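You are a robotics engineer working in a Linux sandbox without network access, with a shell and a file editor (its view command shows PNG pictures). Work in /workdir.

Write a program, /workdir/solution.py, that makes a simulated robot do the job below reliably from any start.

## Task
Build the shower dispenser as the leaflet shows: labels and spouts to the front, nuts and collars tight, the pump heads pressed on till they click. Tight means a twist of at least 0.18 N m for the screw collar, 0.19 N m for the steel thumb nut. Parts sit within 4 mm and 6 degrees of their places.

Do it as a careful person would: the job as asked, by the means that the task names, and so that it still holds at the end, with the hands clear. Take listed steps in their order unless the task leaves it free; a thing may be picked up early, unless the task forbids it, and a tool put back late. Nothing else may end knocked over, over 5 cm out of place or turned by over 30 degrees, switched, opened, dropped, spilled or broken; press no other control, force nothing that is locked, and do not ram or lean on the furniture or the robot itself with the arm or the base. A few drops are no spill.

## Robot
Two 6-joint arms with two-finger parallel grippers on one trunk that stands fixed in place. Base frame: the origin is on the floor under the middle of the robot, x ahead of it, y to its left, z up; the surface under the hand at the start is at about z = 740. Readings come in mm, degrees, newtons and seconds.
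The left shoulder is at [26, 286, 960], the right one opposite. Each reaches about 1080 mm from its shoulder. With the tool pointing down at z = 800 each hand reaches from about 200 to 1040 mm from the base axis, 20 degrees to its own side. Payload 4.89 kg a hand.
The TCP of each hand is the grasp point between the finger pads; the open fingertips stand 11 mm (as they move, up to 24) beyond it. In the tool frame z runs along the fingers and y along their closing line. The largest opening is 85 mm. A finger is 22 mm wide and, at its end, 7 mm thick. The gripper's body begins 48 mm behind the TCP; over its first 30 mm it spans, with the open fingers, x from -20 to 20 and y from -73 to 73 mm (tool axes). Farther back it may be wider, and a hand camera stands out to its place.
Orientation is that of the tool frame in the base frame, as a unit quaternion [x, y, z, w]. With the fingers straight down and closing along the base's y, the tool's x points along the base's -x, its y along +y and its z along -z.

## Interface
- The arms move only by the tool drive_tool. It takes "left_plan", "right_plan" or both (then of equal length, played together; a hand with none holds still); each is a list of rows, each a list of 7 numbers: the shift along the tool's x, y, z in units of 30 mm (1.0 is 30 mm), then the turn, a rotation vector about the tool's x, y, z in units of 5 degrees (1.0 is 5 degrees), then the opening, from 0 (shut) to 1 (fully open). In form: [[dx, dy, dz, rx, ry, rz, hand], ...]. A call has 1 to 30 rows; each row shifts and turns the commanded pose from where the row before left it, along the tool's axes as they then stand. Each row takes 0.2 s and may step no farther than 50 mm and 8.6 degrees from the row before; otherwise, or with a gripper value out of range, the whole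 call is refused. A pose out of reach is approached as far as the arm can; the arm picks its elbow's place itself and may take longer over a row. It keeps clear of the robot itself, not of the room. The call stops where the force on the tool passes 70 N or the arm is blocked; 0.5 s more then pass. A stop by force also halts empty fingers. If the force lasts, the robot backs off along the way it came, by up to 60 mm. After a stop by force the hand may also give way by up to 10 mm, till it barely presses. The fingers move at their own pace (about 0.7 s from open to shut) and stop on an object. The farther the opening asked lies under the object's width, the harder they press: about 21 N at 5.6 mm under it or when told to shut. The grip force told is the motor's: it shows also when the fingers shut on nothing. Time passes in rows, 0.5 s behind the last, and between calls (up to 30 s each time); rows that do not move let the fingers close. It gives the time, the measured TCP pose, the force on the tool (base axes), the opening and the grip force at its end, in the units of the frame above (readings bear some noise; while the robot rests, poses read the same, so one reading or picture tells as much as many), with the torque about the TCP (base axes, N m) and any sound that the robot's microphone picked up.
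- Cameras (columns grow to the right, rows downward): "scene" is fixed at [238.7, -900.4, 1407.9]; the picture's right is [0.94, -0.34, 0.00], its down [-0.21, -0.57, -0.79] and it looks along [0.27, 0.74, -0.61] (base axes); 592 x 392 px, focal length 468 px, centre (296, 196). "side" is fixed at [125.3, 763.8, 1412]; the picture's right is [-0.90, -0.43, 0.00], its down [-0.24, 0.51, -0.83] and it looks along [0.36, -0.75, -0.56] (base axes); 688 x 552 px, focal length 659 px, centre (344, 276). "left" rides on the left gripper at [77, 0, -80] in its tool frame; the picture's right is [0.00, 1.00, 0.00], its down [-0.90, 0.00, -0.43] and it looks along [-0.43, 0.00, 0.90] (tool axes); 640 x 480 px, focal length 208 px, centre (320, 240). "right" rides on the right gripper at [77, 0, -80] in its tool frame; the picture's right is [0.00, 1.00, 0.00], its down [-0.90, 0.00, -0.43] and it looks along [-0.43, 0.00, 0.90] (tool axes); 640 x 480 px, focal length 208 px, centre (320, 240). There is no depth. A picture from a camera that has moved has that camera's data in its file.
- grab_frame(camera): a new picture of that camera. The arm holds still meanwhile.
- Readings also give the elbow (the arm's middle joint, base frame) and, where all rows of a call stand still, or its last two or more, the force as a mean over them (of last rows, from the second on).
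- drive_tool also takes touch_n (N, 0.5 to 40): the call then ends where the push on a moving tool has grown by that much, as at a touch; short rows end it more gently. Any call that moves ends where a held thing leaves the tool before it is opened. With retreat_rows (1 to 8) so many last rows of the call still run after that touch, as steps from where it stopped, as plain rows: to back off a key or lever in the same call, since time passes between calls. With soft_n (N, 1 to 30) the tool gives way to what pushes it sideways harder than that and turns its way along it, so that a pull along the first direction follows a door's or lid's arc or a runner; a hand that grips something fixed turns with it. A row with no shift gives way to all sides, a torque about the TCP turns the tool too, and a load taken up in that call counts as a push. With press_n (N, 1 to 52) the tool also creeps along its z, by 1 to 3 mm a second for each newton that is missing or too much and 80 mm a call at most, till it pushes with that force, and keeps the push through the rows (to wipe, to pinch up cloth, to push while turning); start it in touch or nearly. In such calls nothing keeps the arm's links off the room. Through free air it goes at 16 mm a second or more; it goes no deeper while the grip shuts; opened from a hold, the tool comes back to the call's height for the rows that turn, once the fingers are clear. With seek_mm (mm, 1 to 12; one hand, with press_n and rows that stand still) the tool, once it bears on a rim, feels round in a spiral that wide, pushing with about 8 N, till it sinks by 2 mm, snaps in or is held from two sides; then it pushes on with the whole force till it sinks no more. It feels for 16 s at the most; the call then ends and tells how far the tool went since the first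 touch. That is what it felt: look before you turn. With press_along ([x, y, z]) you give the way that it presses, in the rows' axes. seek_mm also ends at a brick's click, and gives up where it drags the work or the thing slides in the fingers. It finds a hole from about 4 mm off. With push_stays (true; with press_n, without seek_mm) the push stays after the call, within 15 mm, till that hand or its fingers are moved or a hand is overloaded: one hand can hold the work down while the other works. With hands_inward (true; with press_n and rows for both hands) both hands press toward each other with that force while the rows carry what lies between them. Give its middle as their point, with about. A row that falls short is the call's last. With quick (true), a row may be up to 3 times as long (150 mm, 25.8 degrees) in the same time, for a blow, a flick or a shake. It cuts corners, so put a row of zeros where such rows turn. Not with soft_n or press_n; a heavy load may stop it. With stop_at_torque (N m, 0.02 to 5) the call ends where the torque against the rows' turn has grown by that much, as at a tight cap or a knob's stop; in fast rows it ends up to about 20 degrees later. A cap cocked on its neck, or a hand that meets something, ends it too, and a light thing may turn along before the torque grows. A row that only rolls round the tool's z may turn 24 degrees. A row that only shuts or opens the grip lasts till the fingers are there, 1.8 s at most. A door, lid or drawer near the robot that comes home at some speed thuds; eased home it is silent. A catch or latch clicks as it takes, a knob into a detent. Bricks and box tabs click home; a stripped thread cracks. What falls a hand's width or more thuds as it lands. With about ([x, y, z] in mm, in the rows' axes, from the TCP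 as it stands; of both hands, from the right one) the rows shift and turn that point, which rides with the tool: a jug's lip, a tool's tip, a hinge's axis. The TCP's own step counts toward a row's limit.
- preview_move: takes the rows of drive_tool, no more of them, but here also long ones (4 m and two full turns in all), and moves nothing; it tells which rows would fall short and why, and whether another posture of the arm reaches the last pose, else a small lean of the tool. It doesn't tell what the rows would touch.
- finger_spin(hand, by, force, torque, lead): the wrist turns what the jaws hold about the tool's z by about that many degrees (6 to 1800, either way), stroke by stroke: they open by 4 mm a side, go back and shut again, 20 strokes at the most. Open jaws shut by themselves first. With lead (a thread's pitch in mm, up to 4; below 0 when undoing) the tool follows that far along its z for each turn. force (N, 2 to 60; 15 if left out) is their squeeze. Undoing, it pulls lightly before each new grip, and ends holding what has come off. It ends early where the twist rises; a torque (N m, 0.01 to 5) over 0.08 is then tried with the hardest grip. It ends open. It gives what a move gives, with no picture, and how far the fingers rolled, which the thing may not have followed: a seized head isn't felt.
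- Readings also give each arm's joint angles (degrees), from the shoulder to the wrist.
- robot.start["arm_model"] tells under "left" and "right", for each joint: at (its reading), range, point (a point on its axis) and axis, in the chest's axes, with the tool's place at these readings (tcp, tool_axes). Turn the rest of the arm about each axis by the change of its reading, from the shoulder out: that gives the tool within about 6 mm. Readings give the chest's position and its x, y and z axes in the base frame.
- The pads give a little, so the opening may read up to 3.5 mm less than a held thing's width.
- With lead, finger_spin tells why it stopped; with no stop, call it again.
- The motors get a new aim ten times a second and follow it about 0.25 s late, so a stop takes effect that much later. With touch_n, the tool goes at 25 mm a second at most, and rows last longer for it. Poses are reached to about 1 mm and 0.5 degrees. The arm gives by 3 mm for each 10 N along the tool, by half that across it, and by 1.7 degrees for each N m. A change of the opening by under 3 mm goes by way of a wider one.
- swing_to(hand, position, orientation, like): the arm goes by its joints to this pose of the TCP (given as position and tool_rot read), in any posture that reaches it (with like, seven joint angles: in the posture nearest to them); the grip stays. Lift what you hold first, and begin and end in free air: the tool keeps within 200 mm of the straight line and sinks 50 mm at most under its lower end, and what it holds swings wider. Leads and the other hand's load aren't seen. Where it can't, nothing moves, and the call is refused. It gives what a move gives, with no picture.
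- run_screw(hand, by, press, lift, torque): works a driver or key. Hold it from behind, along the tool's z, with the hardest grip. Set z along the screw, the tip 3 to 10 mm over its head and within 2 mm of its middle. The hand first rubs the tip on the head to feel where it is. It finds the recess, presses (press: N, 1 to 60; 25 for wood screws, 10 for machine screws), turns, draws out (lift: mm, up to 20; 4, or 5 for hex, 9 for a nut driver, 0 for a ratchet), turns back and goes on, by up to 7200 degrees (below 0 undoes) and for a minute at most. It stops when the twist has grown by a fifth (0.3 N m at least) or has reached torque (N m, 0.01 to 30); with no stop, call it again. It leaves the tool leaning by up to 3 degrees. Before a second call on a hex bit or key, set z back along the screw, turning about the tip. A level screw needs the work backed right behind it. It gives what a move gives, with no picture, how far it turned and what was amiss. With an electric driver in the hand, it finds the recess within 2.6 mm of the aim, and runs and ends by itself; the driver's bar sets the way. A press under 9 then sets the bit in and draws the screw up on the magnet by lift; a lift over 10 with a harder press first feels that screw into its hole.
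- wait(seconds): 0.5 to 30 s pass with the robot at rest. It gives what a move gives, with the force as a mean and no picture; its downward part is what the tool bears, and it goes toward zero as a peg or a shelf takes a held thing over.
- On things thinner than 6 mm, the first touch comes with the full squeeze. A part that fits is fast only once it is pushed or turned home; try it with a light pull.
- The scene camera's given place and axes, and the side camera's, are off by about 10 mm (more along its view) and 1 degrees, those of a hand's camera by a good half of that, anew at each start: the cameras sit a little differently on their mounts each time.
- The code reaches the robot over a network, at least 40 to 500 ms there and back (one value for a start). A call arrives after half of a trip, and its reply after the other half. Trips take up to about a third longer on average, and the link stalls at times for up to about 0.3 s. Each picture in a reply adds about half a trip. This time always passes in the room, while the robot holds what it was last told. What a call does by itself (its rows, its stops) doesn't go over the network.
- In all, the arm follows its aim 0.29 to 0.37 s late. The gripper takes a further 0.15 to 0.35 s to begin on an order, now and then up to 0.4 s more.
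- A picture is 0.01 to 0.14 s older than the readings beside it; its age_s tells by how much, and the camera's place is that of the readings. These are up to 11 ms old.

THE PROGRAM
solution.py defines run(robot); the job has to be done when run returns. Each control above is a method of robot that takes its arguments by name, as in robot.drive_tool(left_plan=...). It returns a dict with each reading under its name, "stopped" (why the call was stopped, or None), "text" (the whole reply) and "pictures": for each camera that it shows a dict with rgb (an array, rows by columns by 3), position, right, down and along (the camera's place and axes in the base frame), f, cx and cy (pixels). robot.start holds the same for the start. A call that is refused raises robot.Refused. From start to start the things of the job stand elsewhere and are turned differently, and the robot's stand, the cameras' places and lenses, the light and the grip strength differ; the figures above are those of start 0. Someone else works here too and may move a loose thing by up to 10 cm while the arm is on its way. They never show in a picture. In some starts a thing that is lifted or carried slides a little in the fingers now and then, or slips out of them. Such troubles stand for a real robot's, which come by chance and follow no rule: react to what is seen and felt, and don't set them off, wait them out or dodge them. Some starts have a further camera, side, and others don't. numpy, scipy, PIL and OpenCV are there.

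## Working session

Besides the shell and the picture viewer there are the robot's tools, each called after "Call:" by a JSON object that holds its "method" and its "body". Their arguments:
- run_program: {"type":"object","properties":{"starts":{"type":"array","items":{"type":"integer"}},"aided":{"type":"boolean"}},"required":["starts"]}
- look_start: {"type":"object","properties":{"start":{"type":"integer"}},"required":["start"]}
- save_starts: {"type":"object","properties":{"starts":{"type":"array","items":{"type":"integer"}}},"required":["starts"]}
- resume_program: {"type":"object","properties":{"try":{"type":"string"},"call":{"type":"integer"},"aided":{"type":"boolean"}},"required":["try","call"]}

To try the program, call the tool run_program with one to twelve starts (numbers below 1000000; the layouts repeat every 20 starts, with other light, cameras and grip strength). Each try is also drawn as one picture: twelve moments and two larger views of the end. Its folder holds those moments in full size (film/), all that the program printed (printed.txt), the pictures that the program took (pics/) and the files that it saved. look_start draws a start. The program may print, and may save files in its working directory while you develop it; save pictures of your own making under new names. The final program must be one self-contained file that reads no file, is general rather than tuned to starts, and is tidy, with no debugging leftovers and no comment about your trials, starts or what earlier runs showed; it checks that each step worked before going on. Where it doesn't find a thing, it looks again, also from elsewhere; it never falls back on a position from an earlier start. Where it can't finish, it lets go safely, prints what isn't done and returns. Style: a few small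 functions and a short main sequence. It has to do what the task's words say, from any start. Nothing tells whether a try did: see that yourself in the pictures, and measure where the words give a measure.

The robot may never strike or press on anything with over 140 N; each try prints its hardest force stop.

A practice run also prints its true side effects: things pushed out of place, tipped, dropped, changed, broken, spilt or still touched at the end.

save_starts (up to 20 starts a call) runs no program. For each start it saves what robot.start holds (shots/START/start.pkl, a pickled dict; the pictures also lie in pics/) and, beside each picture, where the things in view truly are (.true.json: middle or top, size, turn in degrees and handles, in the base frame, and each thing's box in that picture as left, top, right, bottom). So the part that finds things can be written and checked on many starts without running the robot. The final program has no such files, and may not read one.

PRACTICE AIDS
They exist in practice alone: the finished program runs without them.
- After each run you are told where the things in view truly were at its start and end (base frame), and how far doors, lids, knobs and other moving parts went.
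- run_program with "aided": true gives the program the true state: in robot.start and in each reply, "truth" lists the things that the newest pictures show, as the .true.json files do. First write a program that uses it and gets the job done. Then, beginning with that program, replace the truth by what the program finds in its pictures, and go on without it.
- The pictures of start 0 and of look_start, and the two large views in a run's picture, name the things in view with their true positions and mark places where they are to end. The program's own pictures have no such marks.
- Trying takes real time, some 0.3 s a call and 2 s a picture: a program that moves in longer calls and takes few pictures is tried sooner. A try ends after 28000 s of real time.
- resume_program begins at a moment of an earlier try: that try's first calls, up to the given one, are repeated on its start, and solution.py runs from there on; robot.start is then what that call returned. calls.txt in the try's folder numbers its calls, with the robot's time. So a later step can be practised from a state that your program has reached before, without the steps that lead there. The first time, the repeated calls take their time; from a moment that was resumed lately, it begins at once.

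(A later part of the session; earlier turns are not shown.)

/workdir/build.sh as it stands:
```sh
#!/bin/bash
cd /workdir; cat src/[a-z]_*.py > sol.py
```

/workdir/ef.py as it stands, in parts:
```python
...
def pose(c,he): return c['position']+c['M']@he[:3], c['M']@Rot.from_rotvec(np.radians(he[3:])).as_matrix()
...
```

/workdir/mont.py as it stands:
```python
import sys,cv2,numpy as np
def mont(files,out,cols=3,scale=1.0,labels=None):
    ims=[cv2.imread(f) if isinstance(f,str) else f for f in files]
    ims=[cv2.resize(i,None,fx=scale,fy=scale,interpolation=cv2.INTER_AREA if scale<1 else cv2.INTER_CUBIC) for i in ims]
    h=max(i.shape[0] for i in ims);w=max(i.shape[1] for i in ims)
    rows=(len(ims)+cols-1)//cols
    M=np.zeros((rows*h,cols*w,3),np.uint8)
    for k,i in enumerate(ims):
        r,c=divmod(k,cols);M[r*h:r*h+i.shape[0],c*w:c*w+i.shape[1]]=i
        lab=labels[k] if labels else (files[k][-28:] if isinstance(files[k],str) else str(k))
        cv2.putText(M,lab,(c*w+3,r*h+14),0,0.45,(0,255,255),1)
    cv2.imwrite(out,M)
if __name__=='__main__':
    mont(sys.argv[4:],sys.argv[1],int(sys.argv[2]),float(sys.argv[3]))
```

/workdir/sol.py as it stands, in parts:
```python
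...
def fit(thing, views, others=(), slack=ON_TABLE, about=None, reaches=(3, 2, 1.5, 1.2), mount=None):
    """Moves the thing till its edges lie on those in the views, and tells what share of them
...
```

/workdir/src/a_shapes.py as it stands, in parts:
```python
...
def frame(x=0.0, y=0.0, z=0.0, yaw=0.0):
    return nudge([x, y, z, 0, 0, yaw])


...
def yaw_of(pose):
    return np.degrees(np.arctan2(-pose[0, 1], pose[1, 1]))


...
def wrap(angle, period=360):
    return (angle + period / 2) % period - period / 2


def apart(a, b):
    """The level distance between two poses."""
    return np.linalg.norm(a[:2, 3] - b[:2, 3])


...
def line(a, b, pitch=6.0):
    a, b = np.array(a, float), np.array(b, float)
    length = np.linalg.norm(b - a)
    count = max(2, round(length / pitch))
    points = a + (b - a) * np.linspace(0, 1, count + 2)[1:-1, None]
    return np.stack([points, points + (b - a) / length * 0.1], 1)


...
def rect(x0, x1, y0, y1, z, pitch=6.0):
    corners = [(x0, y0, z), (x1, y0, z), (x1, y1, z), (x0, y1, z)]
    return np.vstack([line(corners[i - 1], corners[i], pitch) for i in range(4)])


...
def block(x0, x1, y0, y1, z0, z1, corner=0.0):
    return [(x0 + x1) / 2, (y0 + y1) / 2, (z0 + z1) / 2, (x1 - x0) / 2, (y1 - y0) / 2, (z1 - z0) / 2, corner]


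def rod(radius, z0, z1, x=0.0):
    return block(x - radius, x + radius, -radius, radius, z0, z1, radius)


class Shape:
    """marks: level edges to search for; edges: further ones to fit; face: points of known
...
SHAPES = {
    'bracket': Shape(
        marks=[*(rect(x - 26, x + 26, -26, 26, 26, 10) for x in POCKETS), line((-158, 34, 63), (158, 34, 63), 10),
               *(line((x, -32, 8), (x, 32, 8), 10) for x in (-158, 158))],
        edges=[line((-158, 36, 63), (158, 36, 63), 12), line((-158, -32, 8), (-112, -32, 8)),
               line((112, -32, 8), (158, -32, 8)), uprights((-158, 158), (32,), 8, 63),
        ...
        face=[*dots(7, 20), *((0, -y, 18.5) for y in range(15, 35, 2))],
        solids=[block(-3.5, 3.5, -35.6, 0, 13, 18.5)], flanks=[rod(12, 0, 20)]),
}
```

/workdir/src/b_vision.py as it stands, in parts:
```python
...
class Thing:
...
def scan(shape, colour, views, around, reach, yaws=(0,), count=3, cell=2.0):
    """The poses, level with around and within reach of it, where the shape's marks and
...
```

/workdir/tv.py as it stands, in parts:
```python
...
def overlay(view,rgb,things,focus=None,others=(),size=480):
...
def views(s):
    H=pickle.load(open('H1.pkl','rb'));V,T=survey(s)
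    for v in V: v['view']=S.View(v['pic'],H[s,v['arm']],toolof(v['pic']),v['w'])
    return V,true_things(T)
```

View /workdir/v/a.png

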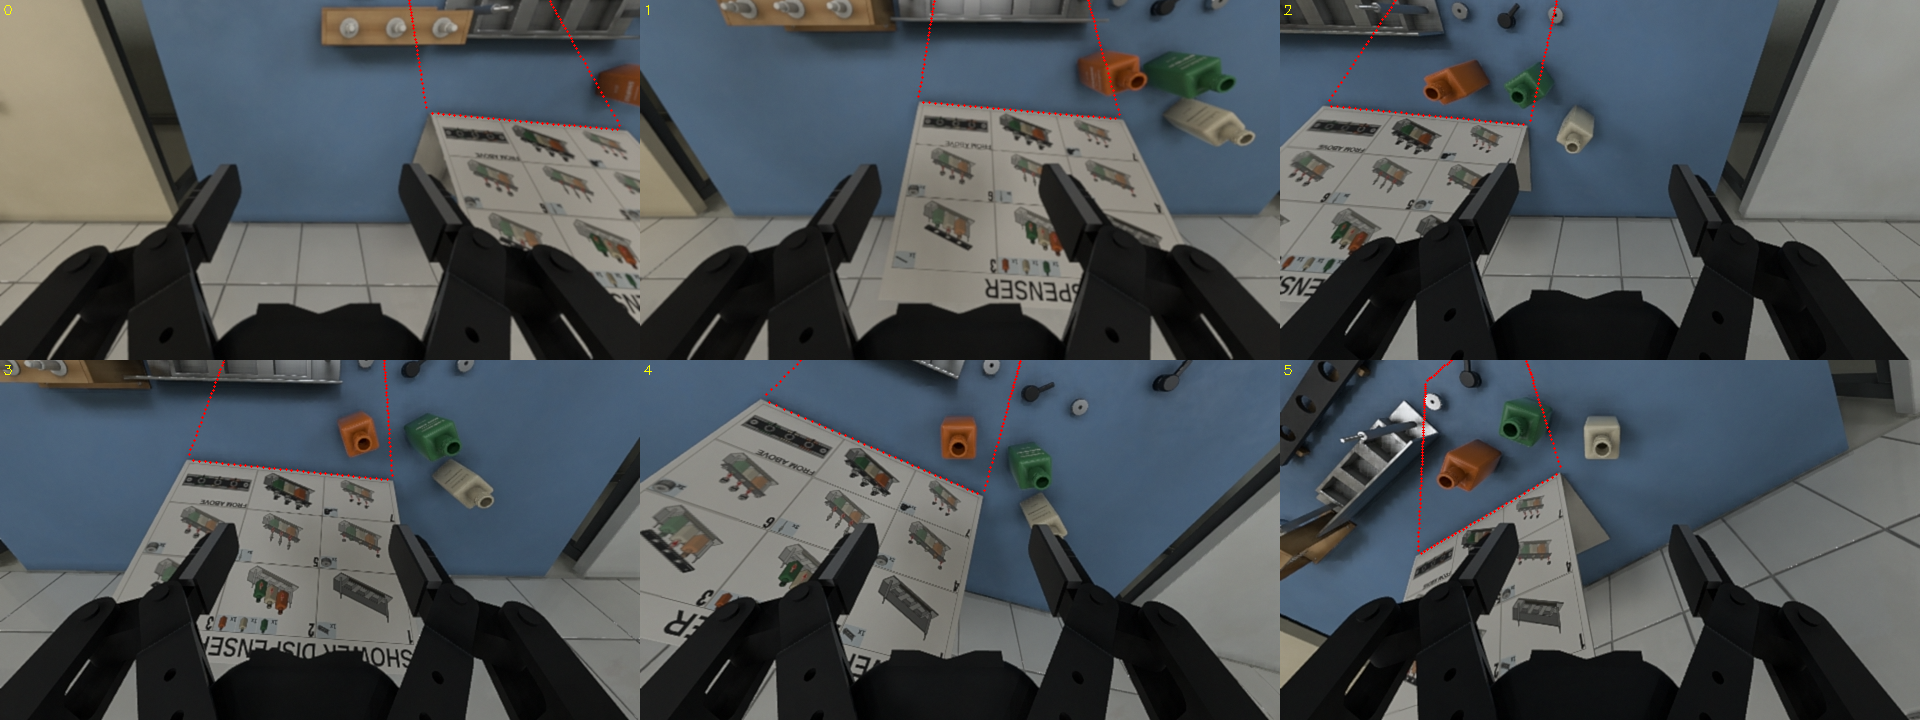

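```bash
cd /workdir; python3 - <<'EOF'
p='src/a_shapes.py';s=open(p).read()
s=s.replace("""flanks=[rod(12, 0, 20)]),
}""","""flanks=[rod(12, 0, 20)]),
    'rack': Shape(
        marks=[rect(-93, 93, -21, 21, 101)], face=[(x, y, 101) for x in (-85, -30, 30, 85) for y in (-12, 12)],
        solids=[block(-93, 93, -21, 21, 93, 101), block(-93, 93, -30, 30, 0, 8),
                block(-93, -88, -25, 25, 0, 93), block(88, 93, -25, 25, 0, 93)]),
    'leaflet': Shape(
        marks=[line((-212, 0, 0), (212, 0, 0), 10)], edges=[line((x, 0, 0), (x, 140, 200), 10) for x in (-212, 212)],
        face=[(x, 14, 20) for x in range(-200, 201, 25)],
        solids=[block(-212, 212, 0.7 * z, 190, 0, z) for z in range(19, 267, 19)]),
}""")
open(p,'w').write(s)
EOF
./build.sh; cat > td.py <<'EOF'
from tv import *
import sys
from multiprocessing import Pool
K=[('bottle','orange',1,np.arange(0,90,10),2),('bottle','cream',1,np.arange(0,90,10),2),('bottle','green',1,np.arange(0,90,10),2),('nut','grey',2,(0,),1.5),('collar','grey',3,(0,),1.5),('head','grey',3,np.arange(0,360,15),1.5),('pump','grey',3,(0,),1.5),('rack','wood',1,np.arange(0,180,4),3),('bracket','grey',1,np.arange(0,360,3),3),('leaflet','grey',1,np.arange(-135,-44,2),3)]
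def one(s):
    V,TT=views(s);vs=[v['view'] for v in V if v['tag']=='survey'];out=f'{s:2d}'
    for kind,col,n,yaws,cell in K:
        t0=time.time();F=S.scan(S.SHAPES[kind],col,vs,S.frame(675,0,748 if kind=='pump' else 740),(375,650),yaws,n+3,cell)
        tr=[t for t in TT if t.kind==kind and t.colour==col]
        if kind=='rack': tr=[S.Thing('rack',S.frame(*np.mean([t.pose[:3,3] for t in TT if t.kind=='pump'],0)))]
        if kind=='leaflet': out+=f' | leaf {F[0][0]:.2f} {F[0][1][:2,3].round()} {S.yaw_of(F[0][1]):.0f}';continue
        good=[f[0] for f in F if min(S.apart(f[1],t.pose) for t in tr)<5];bad=[f[0] for f in F if min(S.apart(f[1],t.pose) for t in tr)>=5]
        ye=max([0]+[abs(S.wrap(S.yaw_of(f[1])-S.yaw_of(t.pose),90 if kind=='bottle' else 360)) for f in F for t in tr if S.apart(f[1],t.pose)<5]) if kind in('bottle','head','bracket') else 0
        out+=f' | {kind[:3]} {min(good) if len(good)>=n else 0:.2f}/{max(bad):.2f}'+(f' Y{ye:.0f}' if ye>15 else '')
    return out
if __name__=='__main__':
    with Pool(2) as p:
        for o in p.imap(one,range(1,21)): print(o,flush=True)
EOF
export OMP_NUM_THREADS=1 OPENBLAS_NUM_THREADS=1; time python3 td.py
```

```text
 1 | bot 0.53/0.07 | bot 0.53/0.14 | bot 0.55/0.08 | nut 0.64/0.29 | col 0.49/0.21 | hea 0.38/0.24 | pum 0.63/0.22 | rac 0.65/0.40 | bra 0.50/0.31 | leaf 0.70 [735.  39.] -93
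 2 | bot 0.56/0.07 | bot 0.62/0.15 | bot 0.50/0.07 | nut 0.55/0.26 | col 0.63/0.20 | hea 0.33/0.26 | pum 0.55/0.22 | rac 0.62/0.46 | bra 0.54/0.31 | leaf 0.69 [810.  -9.] -93
 3 | bot 0.52/0.08 | bot 0.62/0.10 | bot 0.59/0.08 | nut 0.46/0.31 | col 0.54/0.22 | hea 0.39/0.27 | pum 0.59/0.27 | rac 0.64/0.42 | bra 0.56/0.33 | leaf 0.70 [ 831. -138.] -111
 4 | bot 0.53/0.08 | bot 0.63/0.10 | bot 0.53/0.08 | nut 0.59/0.30 | col 0.54/0.19 | hea 0.47/0.26 | pum 0.66/0.47 | rac 0.52/0.31 | bra 0.48/0.32 | leaf 0.69 [ 732. -174.] -89
 5 | bot 0.48/0.12 | bot 0.61/0.13 | bot 0.38/0.08 | nut 0.40/0.29 | col 0.60/0.20 | hea 0.33/0.25 | pum 0.57/0.25 | rac 0.58/0.33 | bra 0.60/0.36 | leaf 0.71 [867.  36.] -107
 6 | bot 0.43/0.08 | bot 0.61/0.09 | bot 0.51/0.08 | nut 0.50/0.28 | col 0.60/0.20 | hea 0.36/0.24 | pum 0.66/0.27 | rac 0.57/0.36 | bra 0.49/0.26 | leaf 0.70 [ 858. -132.] -107
 7 | bot 0.45/0.12 | bot 0.61/0.13 | bot 0.55/0.10 | nut 0.50/0.30 | col 0.57/0.20 | hea 0.39/0.27 | pum 0.63/0.26 | rac 0.64/0.37 | bra 0.53/0.31 | leaf 0.73 [849.  57.] -89
 8 | bot 0.54/0.11 | bot 0.59/0.13 | bot 0.52/0.08 | nut 0.59/0.33 | col 0.59/0.20 | hea 0.39/0.24 | pum 0.63/0.23 | rac 0.50/0.27 | bra 0.58/0.33 | leaf 0.70 [771.   3.] -85
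 9 | bot 0.49/0.06 | bot 0.62/0.12 | bot 0.55/0.14 | nut 0.52/0.31 | col 0.48/0.20 | hea 0.38/0.25 | pum 0.59/0.28 | rac 0.66/0.40 | bra 0.56/0.31 | leaf 0.69 [813.  51.] -85
10 | bot 0.51/0.14 | bot 0.61/0.13 | bot 0.50/0.18 | nut 0.64/0.33 | col 0.44/0.20 | hea 0.42/0.26 | pum 0.61/0.27 | rac 0.53/0.28 | bra 0.53/0.32 | leaf 0.71 [798.  21.] -85
11 | bot 0.53/0.09 | bot 0.46/0.13 | bot 0.53/0.09 | nut 0.00/0.30 | col 0.54/0.21 | hea 0.47/0.22 | pum 0.61/0.25 | rac 0.54/0.29 | bra 0.52/0.32 | leaf 0.64 [939.  27.] -103
12 | bot 0.51/0.05 | bot 0.57/0.11 | bot 0.52/0.09 | nut 0.60/0.29 | col 0.52/0.22 | hea 0.41/0.26 | pum 0.59/0.23 | rac 0.66/0.47 | bra 0.61/0.33 | leaf 0.71 [849. -78.] -95
13 | bot 0.52/0.06 | bot 0.61/0.13 | bot 0.55/0.07 | nut 0.48/0.30 | col 0.55/0.18 | hea 0.41/0.28 | pum 0.63/0.42 | rac 0.47/0.27 | bra 0.56/0.34 | leaf 0.72 [ 738. -111.] -107
14 | bot 0.49/0.06 | bot 0.60/0.13 | bot 0.56/0.06 | nut 0.56/0.30 | col 0.56/0.20 | hea 0.42/0.25 | pum 0.65/0.24 | rac 0.48/0.25 | bra 0.61/0.41 | leaf 0.67 [750. 144.] -99
15 | bot 0.53/0.04 | bot 0.40/0.15 | bot 0.52/0.11 | nut 0.62/0.28 | col 0.58/0.19 | hea 0.43/0.24 | pum 0.61/0.41 | rac 0.46/0.27 | bra 0.57/0.38 | leaf 0.72 [759. -96.] -75
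16 | bot 0.56/0.05 | bot 0.59/0.14 | bot 0.56/0.08 | nut 0.50/0.29 | col 0.53/0.22 | hea 0.40/0.25 | pum 0.65/0.26 | rac 0.60/0.34 | bra 0.57/0.31 | leaf 0.74 [849. 105.] -105
17 | bot 0.49/0.07 | bot 0.62/0.14 | bot 0.55/0.11 | nut 0.52/0.36 | col 0.55/0.21 | hea 0.41/0.25 | pum 0.61/0.20 | rac 0.54/0.28 | bra 0.47/0.32 | leaf 0.68 [765.  75.] -81
18 | bot 0.48/0.10 | bot 0.59/0.14 | bot 0.58/0.06 | nut 0.62/0.32 | col 0.67/0.19 | hea 0.39/0.26 | pum 0.60/0.33 | rac 0.42/0.23 | bra 0.60/0.37 | leaf 0.69 [723. -39.] -91
19 | bot 0.55/0.05 | bot 0.55/0.12 | bot 0.54/0.09 | nut 0.63/0.30 | col 0.54/0.20 | hea 0.32/0.25 | pum 0.57/0.26 | rac 0.68/0.40 | bra 0.57/0.33 | leaf 0.70 [831.  30.] -95
20 | bot 0.59/0.08 | bot 0.60/0.11 | bot 0.51/0.13 | nut 0.64/0.30 | col 0.48/0.20 | hea 0.37/0.27 | pum 0.66/0.31 | rac 0.50/0.29 | bra 0.57/0.35 | leaf 0.73 [ 762. -207.] -81
real	3m53.506s
user	7m11.692s
sys	0m22.773s
```

```bash
cd /workdir; export OMP_NUM_THREADS=1 OPENBLAS_NUM_THREADS=1; cat > tf.py <<'EOF'
from tv import *
from multiprocessing import Pool
def one(s):
    V,TT=views(s);O=[]
    for v in V:
        if v['tag'] in('survey','bar'): continue
        k=[k for k in('bracket','bottle','nut','collar','head','pump') if k in v['tag']][0]
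        t0=min([t for t in TT if t.kind==k],key=lambda t:np.linalg.norm(t.pose[:2,3]-v['p'][:2]));oth=[t for t in TT if t is not t0]
        yaws={'bottle':np.arange(-20,21,10),'head':np.arange(-30,31,10),'bracket':np.arange(-6,7,2)}.get(k,(0,))
        sc,p=S.scan(t0.shape,t0.colour,[v['view']],t0.pose@S.frame(2.3,-1.4,0,3),25,yaws,1,1.)[0]
        t=S.Thing(k,p,t0.colour);q=S.fit(t,[v['view']],oth)
        t2=S.Thing(k,t.pose,t0.colour);q2=S.fit(t2,[w['view'] for w in V],oth,(10,10,10,0,0,20))
        O.append((k,s,sc,q,*(t.pose[:2,3]-t0.pose[:2,3]),S.wrap(S.yaw_of(t.pose)-S.yaw_of(t0.pose)),*(t.pose[:2,3]-t2.pose[:2,3]),t2.pose[2,3]-t0.pose[2,3],overlay(v['view'],v['pic']['rgb'],[t],others=oth) if s in(3,14) else None))
    return O
if __name__=='__main__':
    with Pool(2) as p: R=sum(p.map(one,range(1,21)),[])
    for k in('bracket','bottle','nut','collar','head','pump'):
        A=np.array([r[2:10] for r in R if r[0]==k]);print(f'{k:8s} score min {A[:,0].min():.2f} q min/med {A[:,1].min():.2f} {np.median(A[:,1]):.2f} | vs truth mean',A[:,2:5].mean(0).round(2),'sd',A[:,2:5].std(0).round(2),'max',abs(A[:,2:5]).max(0).round(1),'| vs multi',A[:,5:].mean(0).round(2),A[:,5:].std(0).round(2))
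    ims=[];seen=set()
    for r in R:
        if r[-1] is not None and (r[0],r[1]) not in seen: seen.add((r[0],r[1]));ims.append(r[-1])
    mont(ims,'v/a.png',4)
EOF
time python3 tf.py
```

```text
bracket  score min 0.56 q min/med 0.52 0.71 | vs truth mean [-0.51 -0.04  0.05] sd [0.77 0.31 0.47] max [2.7 0.7 1.3] | vs multi [-0.42  0.07 -0.03] [0.6  0.21 0.15]
bottle   score min 0.40 q min/med 0.64 0.83 | vs truth mean [ 0.03 -0.08  0.16] sd [0.51 0.41 1.39] max [1.6 1.  5.8] | vs multi [ 0.14 -0.1   0.81] [0.3  0.22 0.47]
nut      score min 0.50 q min/med 0.88 1.00 | vs truth mean [-0.15  0.07  4.31] sd [0.41 0.37 1.9 ] max [ 1.   0.9 10. ] | vs multi [-0.11  0.08  0.07] [0.27 0.2  0.26]
collar   score min 0.40 q min/med 0.79 0.91 | vs truth mean [ 0.01 -0.18  3.05] sd [0.46 0.39 3.19] max [1.1 1.3 8.3] | vs multi [ 0.09 -0.01  0.28] [0.25 0.18 0.27]
head     score min 0.55 q min/med 0.82 0.91 | vs truth mean [-0.05 -0.13  0.03] sd [0.56 0.43 0.63] max [1.1 1.3 1.1] | vs multi [ 0.06 -0.12  0.5 ] [0.25 0.2  0.27]
pump     score min 0.62 q min/med 0.54 0.60 | vs truth mean [-0.78 -0.15  3.59] sd [0.37 0.29 0.67] max [1.5 0.7 4.8] | vs multi [-0.47 -0.03 -0.58] [0.29 0.11 0.27]
real	3m31.939s
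user	6m19.635s
sys	0m2.853s
```

View /workdir/v/a.png

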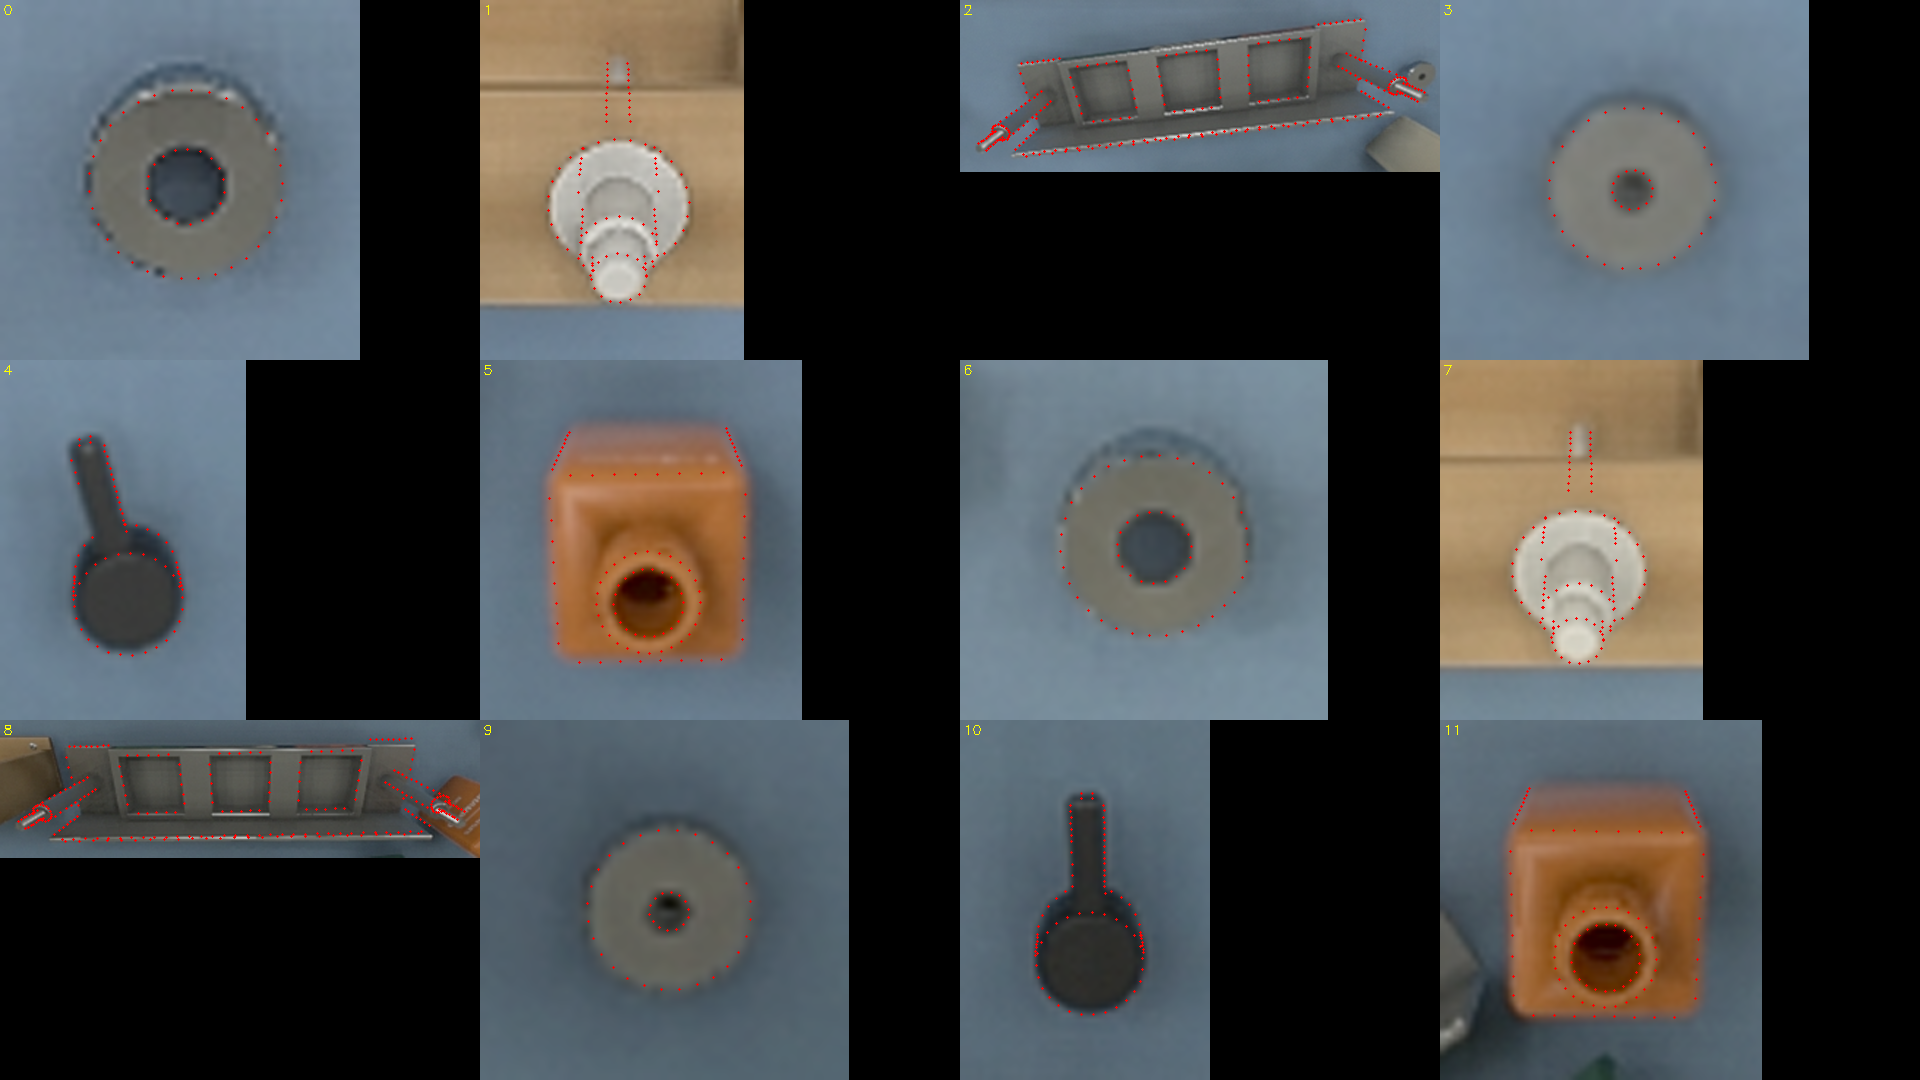

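```bash
cd /workdir; ls; cat build.sh; cat src/a_shapes.py
```

```text
H0.pkl
H1.pkl
Hx.pkl
alltruth.py
ba1.py
build.sh
cal0.py
crop.py
data.py
ef.py
geo.py
he0L.pkl
he0R.pkl
lib0.py
lib1.py
m1.py
m2.py
m3.py
m4.py
m4b.py
mont.py
pics
pr.sh
runs
shots
sol.py
solution.py
src
start0
td.py
tf.py
tv.py
tv2.py
tv3.py
tvx.py
v
#!/bin/bash
cd /workdir; cat src/[a-z]_*.py > sol.py
"""Builds the shower dispenser: bottles, lock bar, thumb nuts, pumps, collars, pump heads.

Everything is found with the two hand cameras, by fitting the parts' known shapes to the
edges in the pictures. Units: mm, degrees, N, N m. A pose is a 4 x 4 matrix in the base frame.
"""
import cv2
import numpy as np
from scipy.optimize import least_squares
from scipy.spatial.transform import Rotation

TABLE = 740.0


# ---------------------------------------------------------------- poses

def frame(x=0.0, y=0.0, z=0.0, yaw=0.0):
    return nudge([x, y, z, 0, 0, yaw])


def nudge(step):
    """The pose made of a shift and a rotation vector."""
    pose = np.eye(4)
    pose[:3, :3] = Rotation.from_rotvec(step[3:], degrees=True).as_matrix()
    pose[:3, 3] = step[:3]
    return pose


def apply(pose, points):
    return np.asarray(points, float) @ pose[:3, :3].T + pose[:3, 3]


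def yaw_of(pose):
    return np.degrees(np.arctan2(-pose[0, 1], pose[1, 1]))


def tilt_of(pose):
    return np.degrees(np.arccos(min(1.0, abs(pose[2, 2]))))


def wrap(angle, period=360):
    return (angle + period / 2) % period - period / 2


def apart(a, b):
    """The level distance between two poses."""
    return np.linalg.norm(a[:2, 3] - b[:2, 3])


inv = np.linalg.inv


# ---------------------------------------------------------------- shapes
# An edge is a list of samples, each a point and a second one a little farther along it.
# A part's frame has its origin in the middle of its foot; its front looks along -y.

def line(a, b, pitch=6.0):
    a, b = np.array(a, float), np.array(b, float)
    length = np.linalg.norm(b - a)
    count = max(2, round(length / pitch))
    points = a + (b - a) * np.linspace(0, 1, count + 2)[1:-1, None]
    return np.stack([points, points + (b - a) / length * 0.1], 1)


def ring(radius, z, x=0.0):
    angles = np.linspace(0, 2 * np.pi, int(10 + 1.5 * radius), endpoint=False)[:, None] + [0, 0.01]
    return np.stack([x + radius * np.cos(angles), radius * np.sin(angles), z + 0 * angles], -1)


def rect(x0, x1, y0, y1, z, pitch=6.0):
    corners = [(x0, y0, z), (x1, y0, z), (x1, y1, z), (x0, y1, z)]
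    return np.vstack([line(corners[i - 1], corners[i], pitch) for i in range(4)])


def uprights(xs, ys, z0, z1):
    return np.vstack([line((x, y, z0), (x, y, z1), 8) for x in xs for y in ys])


def block(x0, x1, y0, y1, z0, z1, corner=0.0):
    return [(x0 + x1) / 2, (y0 + y1) / 2, (z0 + z1) / 2, (x1 - x0) / 2, (y1 - y0) / 2, (z1 - z0) / 2, corner]


def rod(radius, z0, z1, x=0.0):
    return block(x - radius, x + radius, -radius, radius, z0, z1, radius)


class Shape:
    """marks: level edges to search for; edges: further ones to fit; face: points of known
    colour; solids: upright blocks and rods; flanks: rods whose outline is fitted too."""

    def __init__(self, marks, face, solids, edges=(), flanks=()):
        self.marks = np.vstack(marks)
        self.edges = np.vstack([*marks, *edges])
        self.face = np.array(face, float).reshape(-1, 3)
        self.solids = np.array([*solids, *flanks], float)
        self.flanks = flanks

    def outline(self, eye):
        """All edge samples as seen from eye."""
        edges = [self.edges]
        for x, y, z, radius, _, half, _ in self.flanks:
            toward = np.arctan2(eye[1] - y, eye[0] - x)
            spread = np.arccos(radius / max(radius, np.hypot(eye[0] - x, eye[1] - y)))
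            for angle in (toward - spread, toward + spread):
                foot = np.array([x + radius * np.cos(angle), y + radius * np.sin(angle), z])
                edges.append(line(foot - [0, 0, half], foot + [0, 0, half], max(3.0, half / 5)))
        return np.vstack(edges)

    def distance(self, points):
        """How far each point lies outside the solids."""
        solids = self.solids
        out = abs(points[..., None, :] - solids[:, :3]) - solids[:, 3:6]
        flat = out[..., :2] + solids[:, 6:]
        flat = np.linalg.norm(np.maximum(flat, 0), axis=-1) + np.minimum(flat.max(-1), 0) - solids[:, 6]
        high = out[..., 2]
        return (np.hypot(np.maximum(flat, 0), np.maximum(high, 0)) + np.minimum(np.maximum(flat, high), 0)).min(-1)


def dots(radius, z):
    return ring(radius, z)[::2, 0]


POCKETS, STUDS = (-78.0, 0.0, 78.0), (-137.0, 137.0)
SHAPES = {
    'bracket': Shape(
        marks=[*(rect(x - 26, x + 26, -26, 26, 26, 10) for x in POCKETS), line((-158, 34, 63), (158, 34, 63), 10),
               *(line((x, -32, 8), (x, 32, 8), 10) for x in (-158, 158))],
        edges=[line((-158, 36, 63), (158, 36, 63), 12), line((-158, -32, 8), (-112, -32, 8)),
               line((112, -32, 8), (158, -32, 8)), uprights((-158, 158), (32,), 8, 63),
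               *(ring(6, 93, x) for x in STUDS)],
        face=[(x, y, 26) for x in (-108, -39, 39, 108) for y in (-20, 0, 20)],
        solids=[block(-158, 158, -32, 36, 0, 8), block(-112, 112, -32, 32, 0, 26), block(-158, 158, 32, 36, 0, 63)],
        flanks=[rod(radius, z0, z1, x) for x in STUDS for radius, z0, z1 in ((6, 8, 93), (3, 93, 117.5))]),
    'bottle': Shape(
        marks=[ring(8, 112.5), ring(12, 112.5), rect(-24, 24, -24, 24, 84)],
        edges=[rect(-24.3, 24.3, -24.3, 24.3, 0.7), uprights((-23.8, 23.8), (-23.8, 23.8), 4, 81)],
        face=[*dots(10, 112.5), *dots(19, 85)],
        solids=[block(-25, 25, -25, 25, 0, 85, 4), rod(12, 85, 112.5)]),
    'bar': Shape(
        marks=[rect(-153, 153, -20, 20, 8, 8), *(ring(14, 8, x) for x in POCKETS), *(ring(3.4, 8, x) for x in STUDS)],
        edges=[rect(-153, 153, -20, 20, 0, 8)],
        face=[(x, y, 8) for x in (-146, -115, -39, 39, 115, 146) for y in (-12, 12)],
        solids=[block(-153, 153, -20, 20, 0, 8)]),
    'nut': Shape(marks=[ring(12.1, 14), ring(2.9, 14)], face=dots(7.5, 14), solids=[rod(12.5, 0, 14)]),
    'collar': Shape(marks=[ring(16.2, 18), ring(6.45, 18)], face=dots(11.5, 18), solids=[rod(16.5, 0, 18)]),
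    'pump': Shape(
        marks=[ring(12, 95), ring(4, 122)], edges=[ring(6, 113)], face=dots(9, 95), solids=[rod(12, 93, 95)],
        flanks=[rod(2.5, 0, 55), rod(7, 65, 93), rod(6, 95, 113), rod(4, 113, 122)]),
    'head': Shape(
        marks=[ring(11.7, 20), rect(-3.5, 3.5, -35.6, -13, 18.5, 3)[:-7]],
        edges=[ring(12, 0), rect(-3.5, 3.5, -35.6, -13, 13, 3)],
        face=[*dots(7, 20), *((0, -y, 18.5) for y in range(15, 35, 2))],
        solids=[block(-3.5, 3.5, -35.6, 0, 13, 18.5)], flanks=[rod(12, 0, 20)]),
    'rack': Shape(
        marks=[rect(-93, 93, -21, 21, 101)], face=[(x, y, 101) for x in (-85, -30, 30, 85) for y in (-12, 12)],
        solids=[block(-93, 93, -21, 21, 93, 101), block(-93, 93, -30, 30, 0, 8),
                block(-93, -88, -25, 25, 0, 93), block(88, 93, -25, 25, 0, 93)]),
    'leaflet': Shape(
        marks=[line((-212, 0, 0), (212, 0, 0), 10)], edges=[line((x, 0, 0), (x, 140, 200), 10) for x in (-212, 212)],
        face=[(x, 14, 20) for x in range(-200, 201, 25)],
        solids=[block(-212, 212, 0.7 * z, 190, 0, z) for z in range(19, 267, 19)]),
}
```

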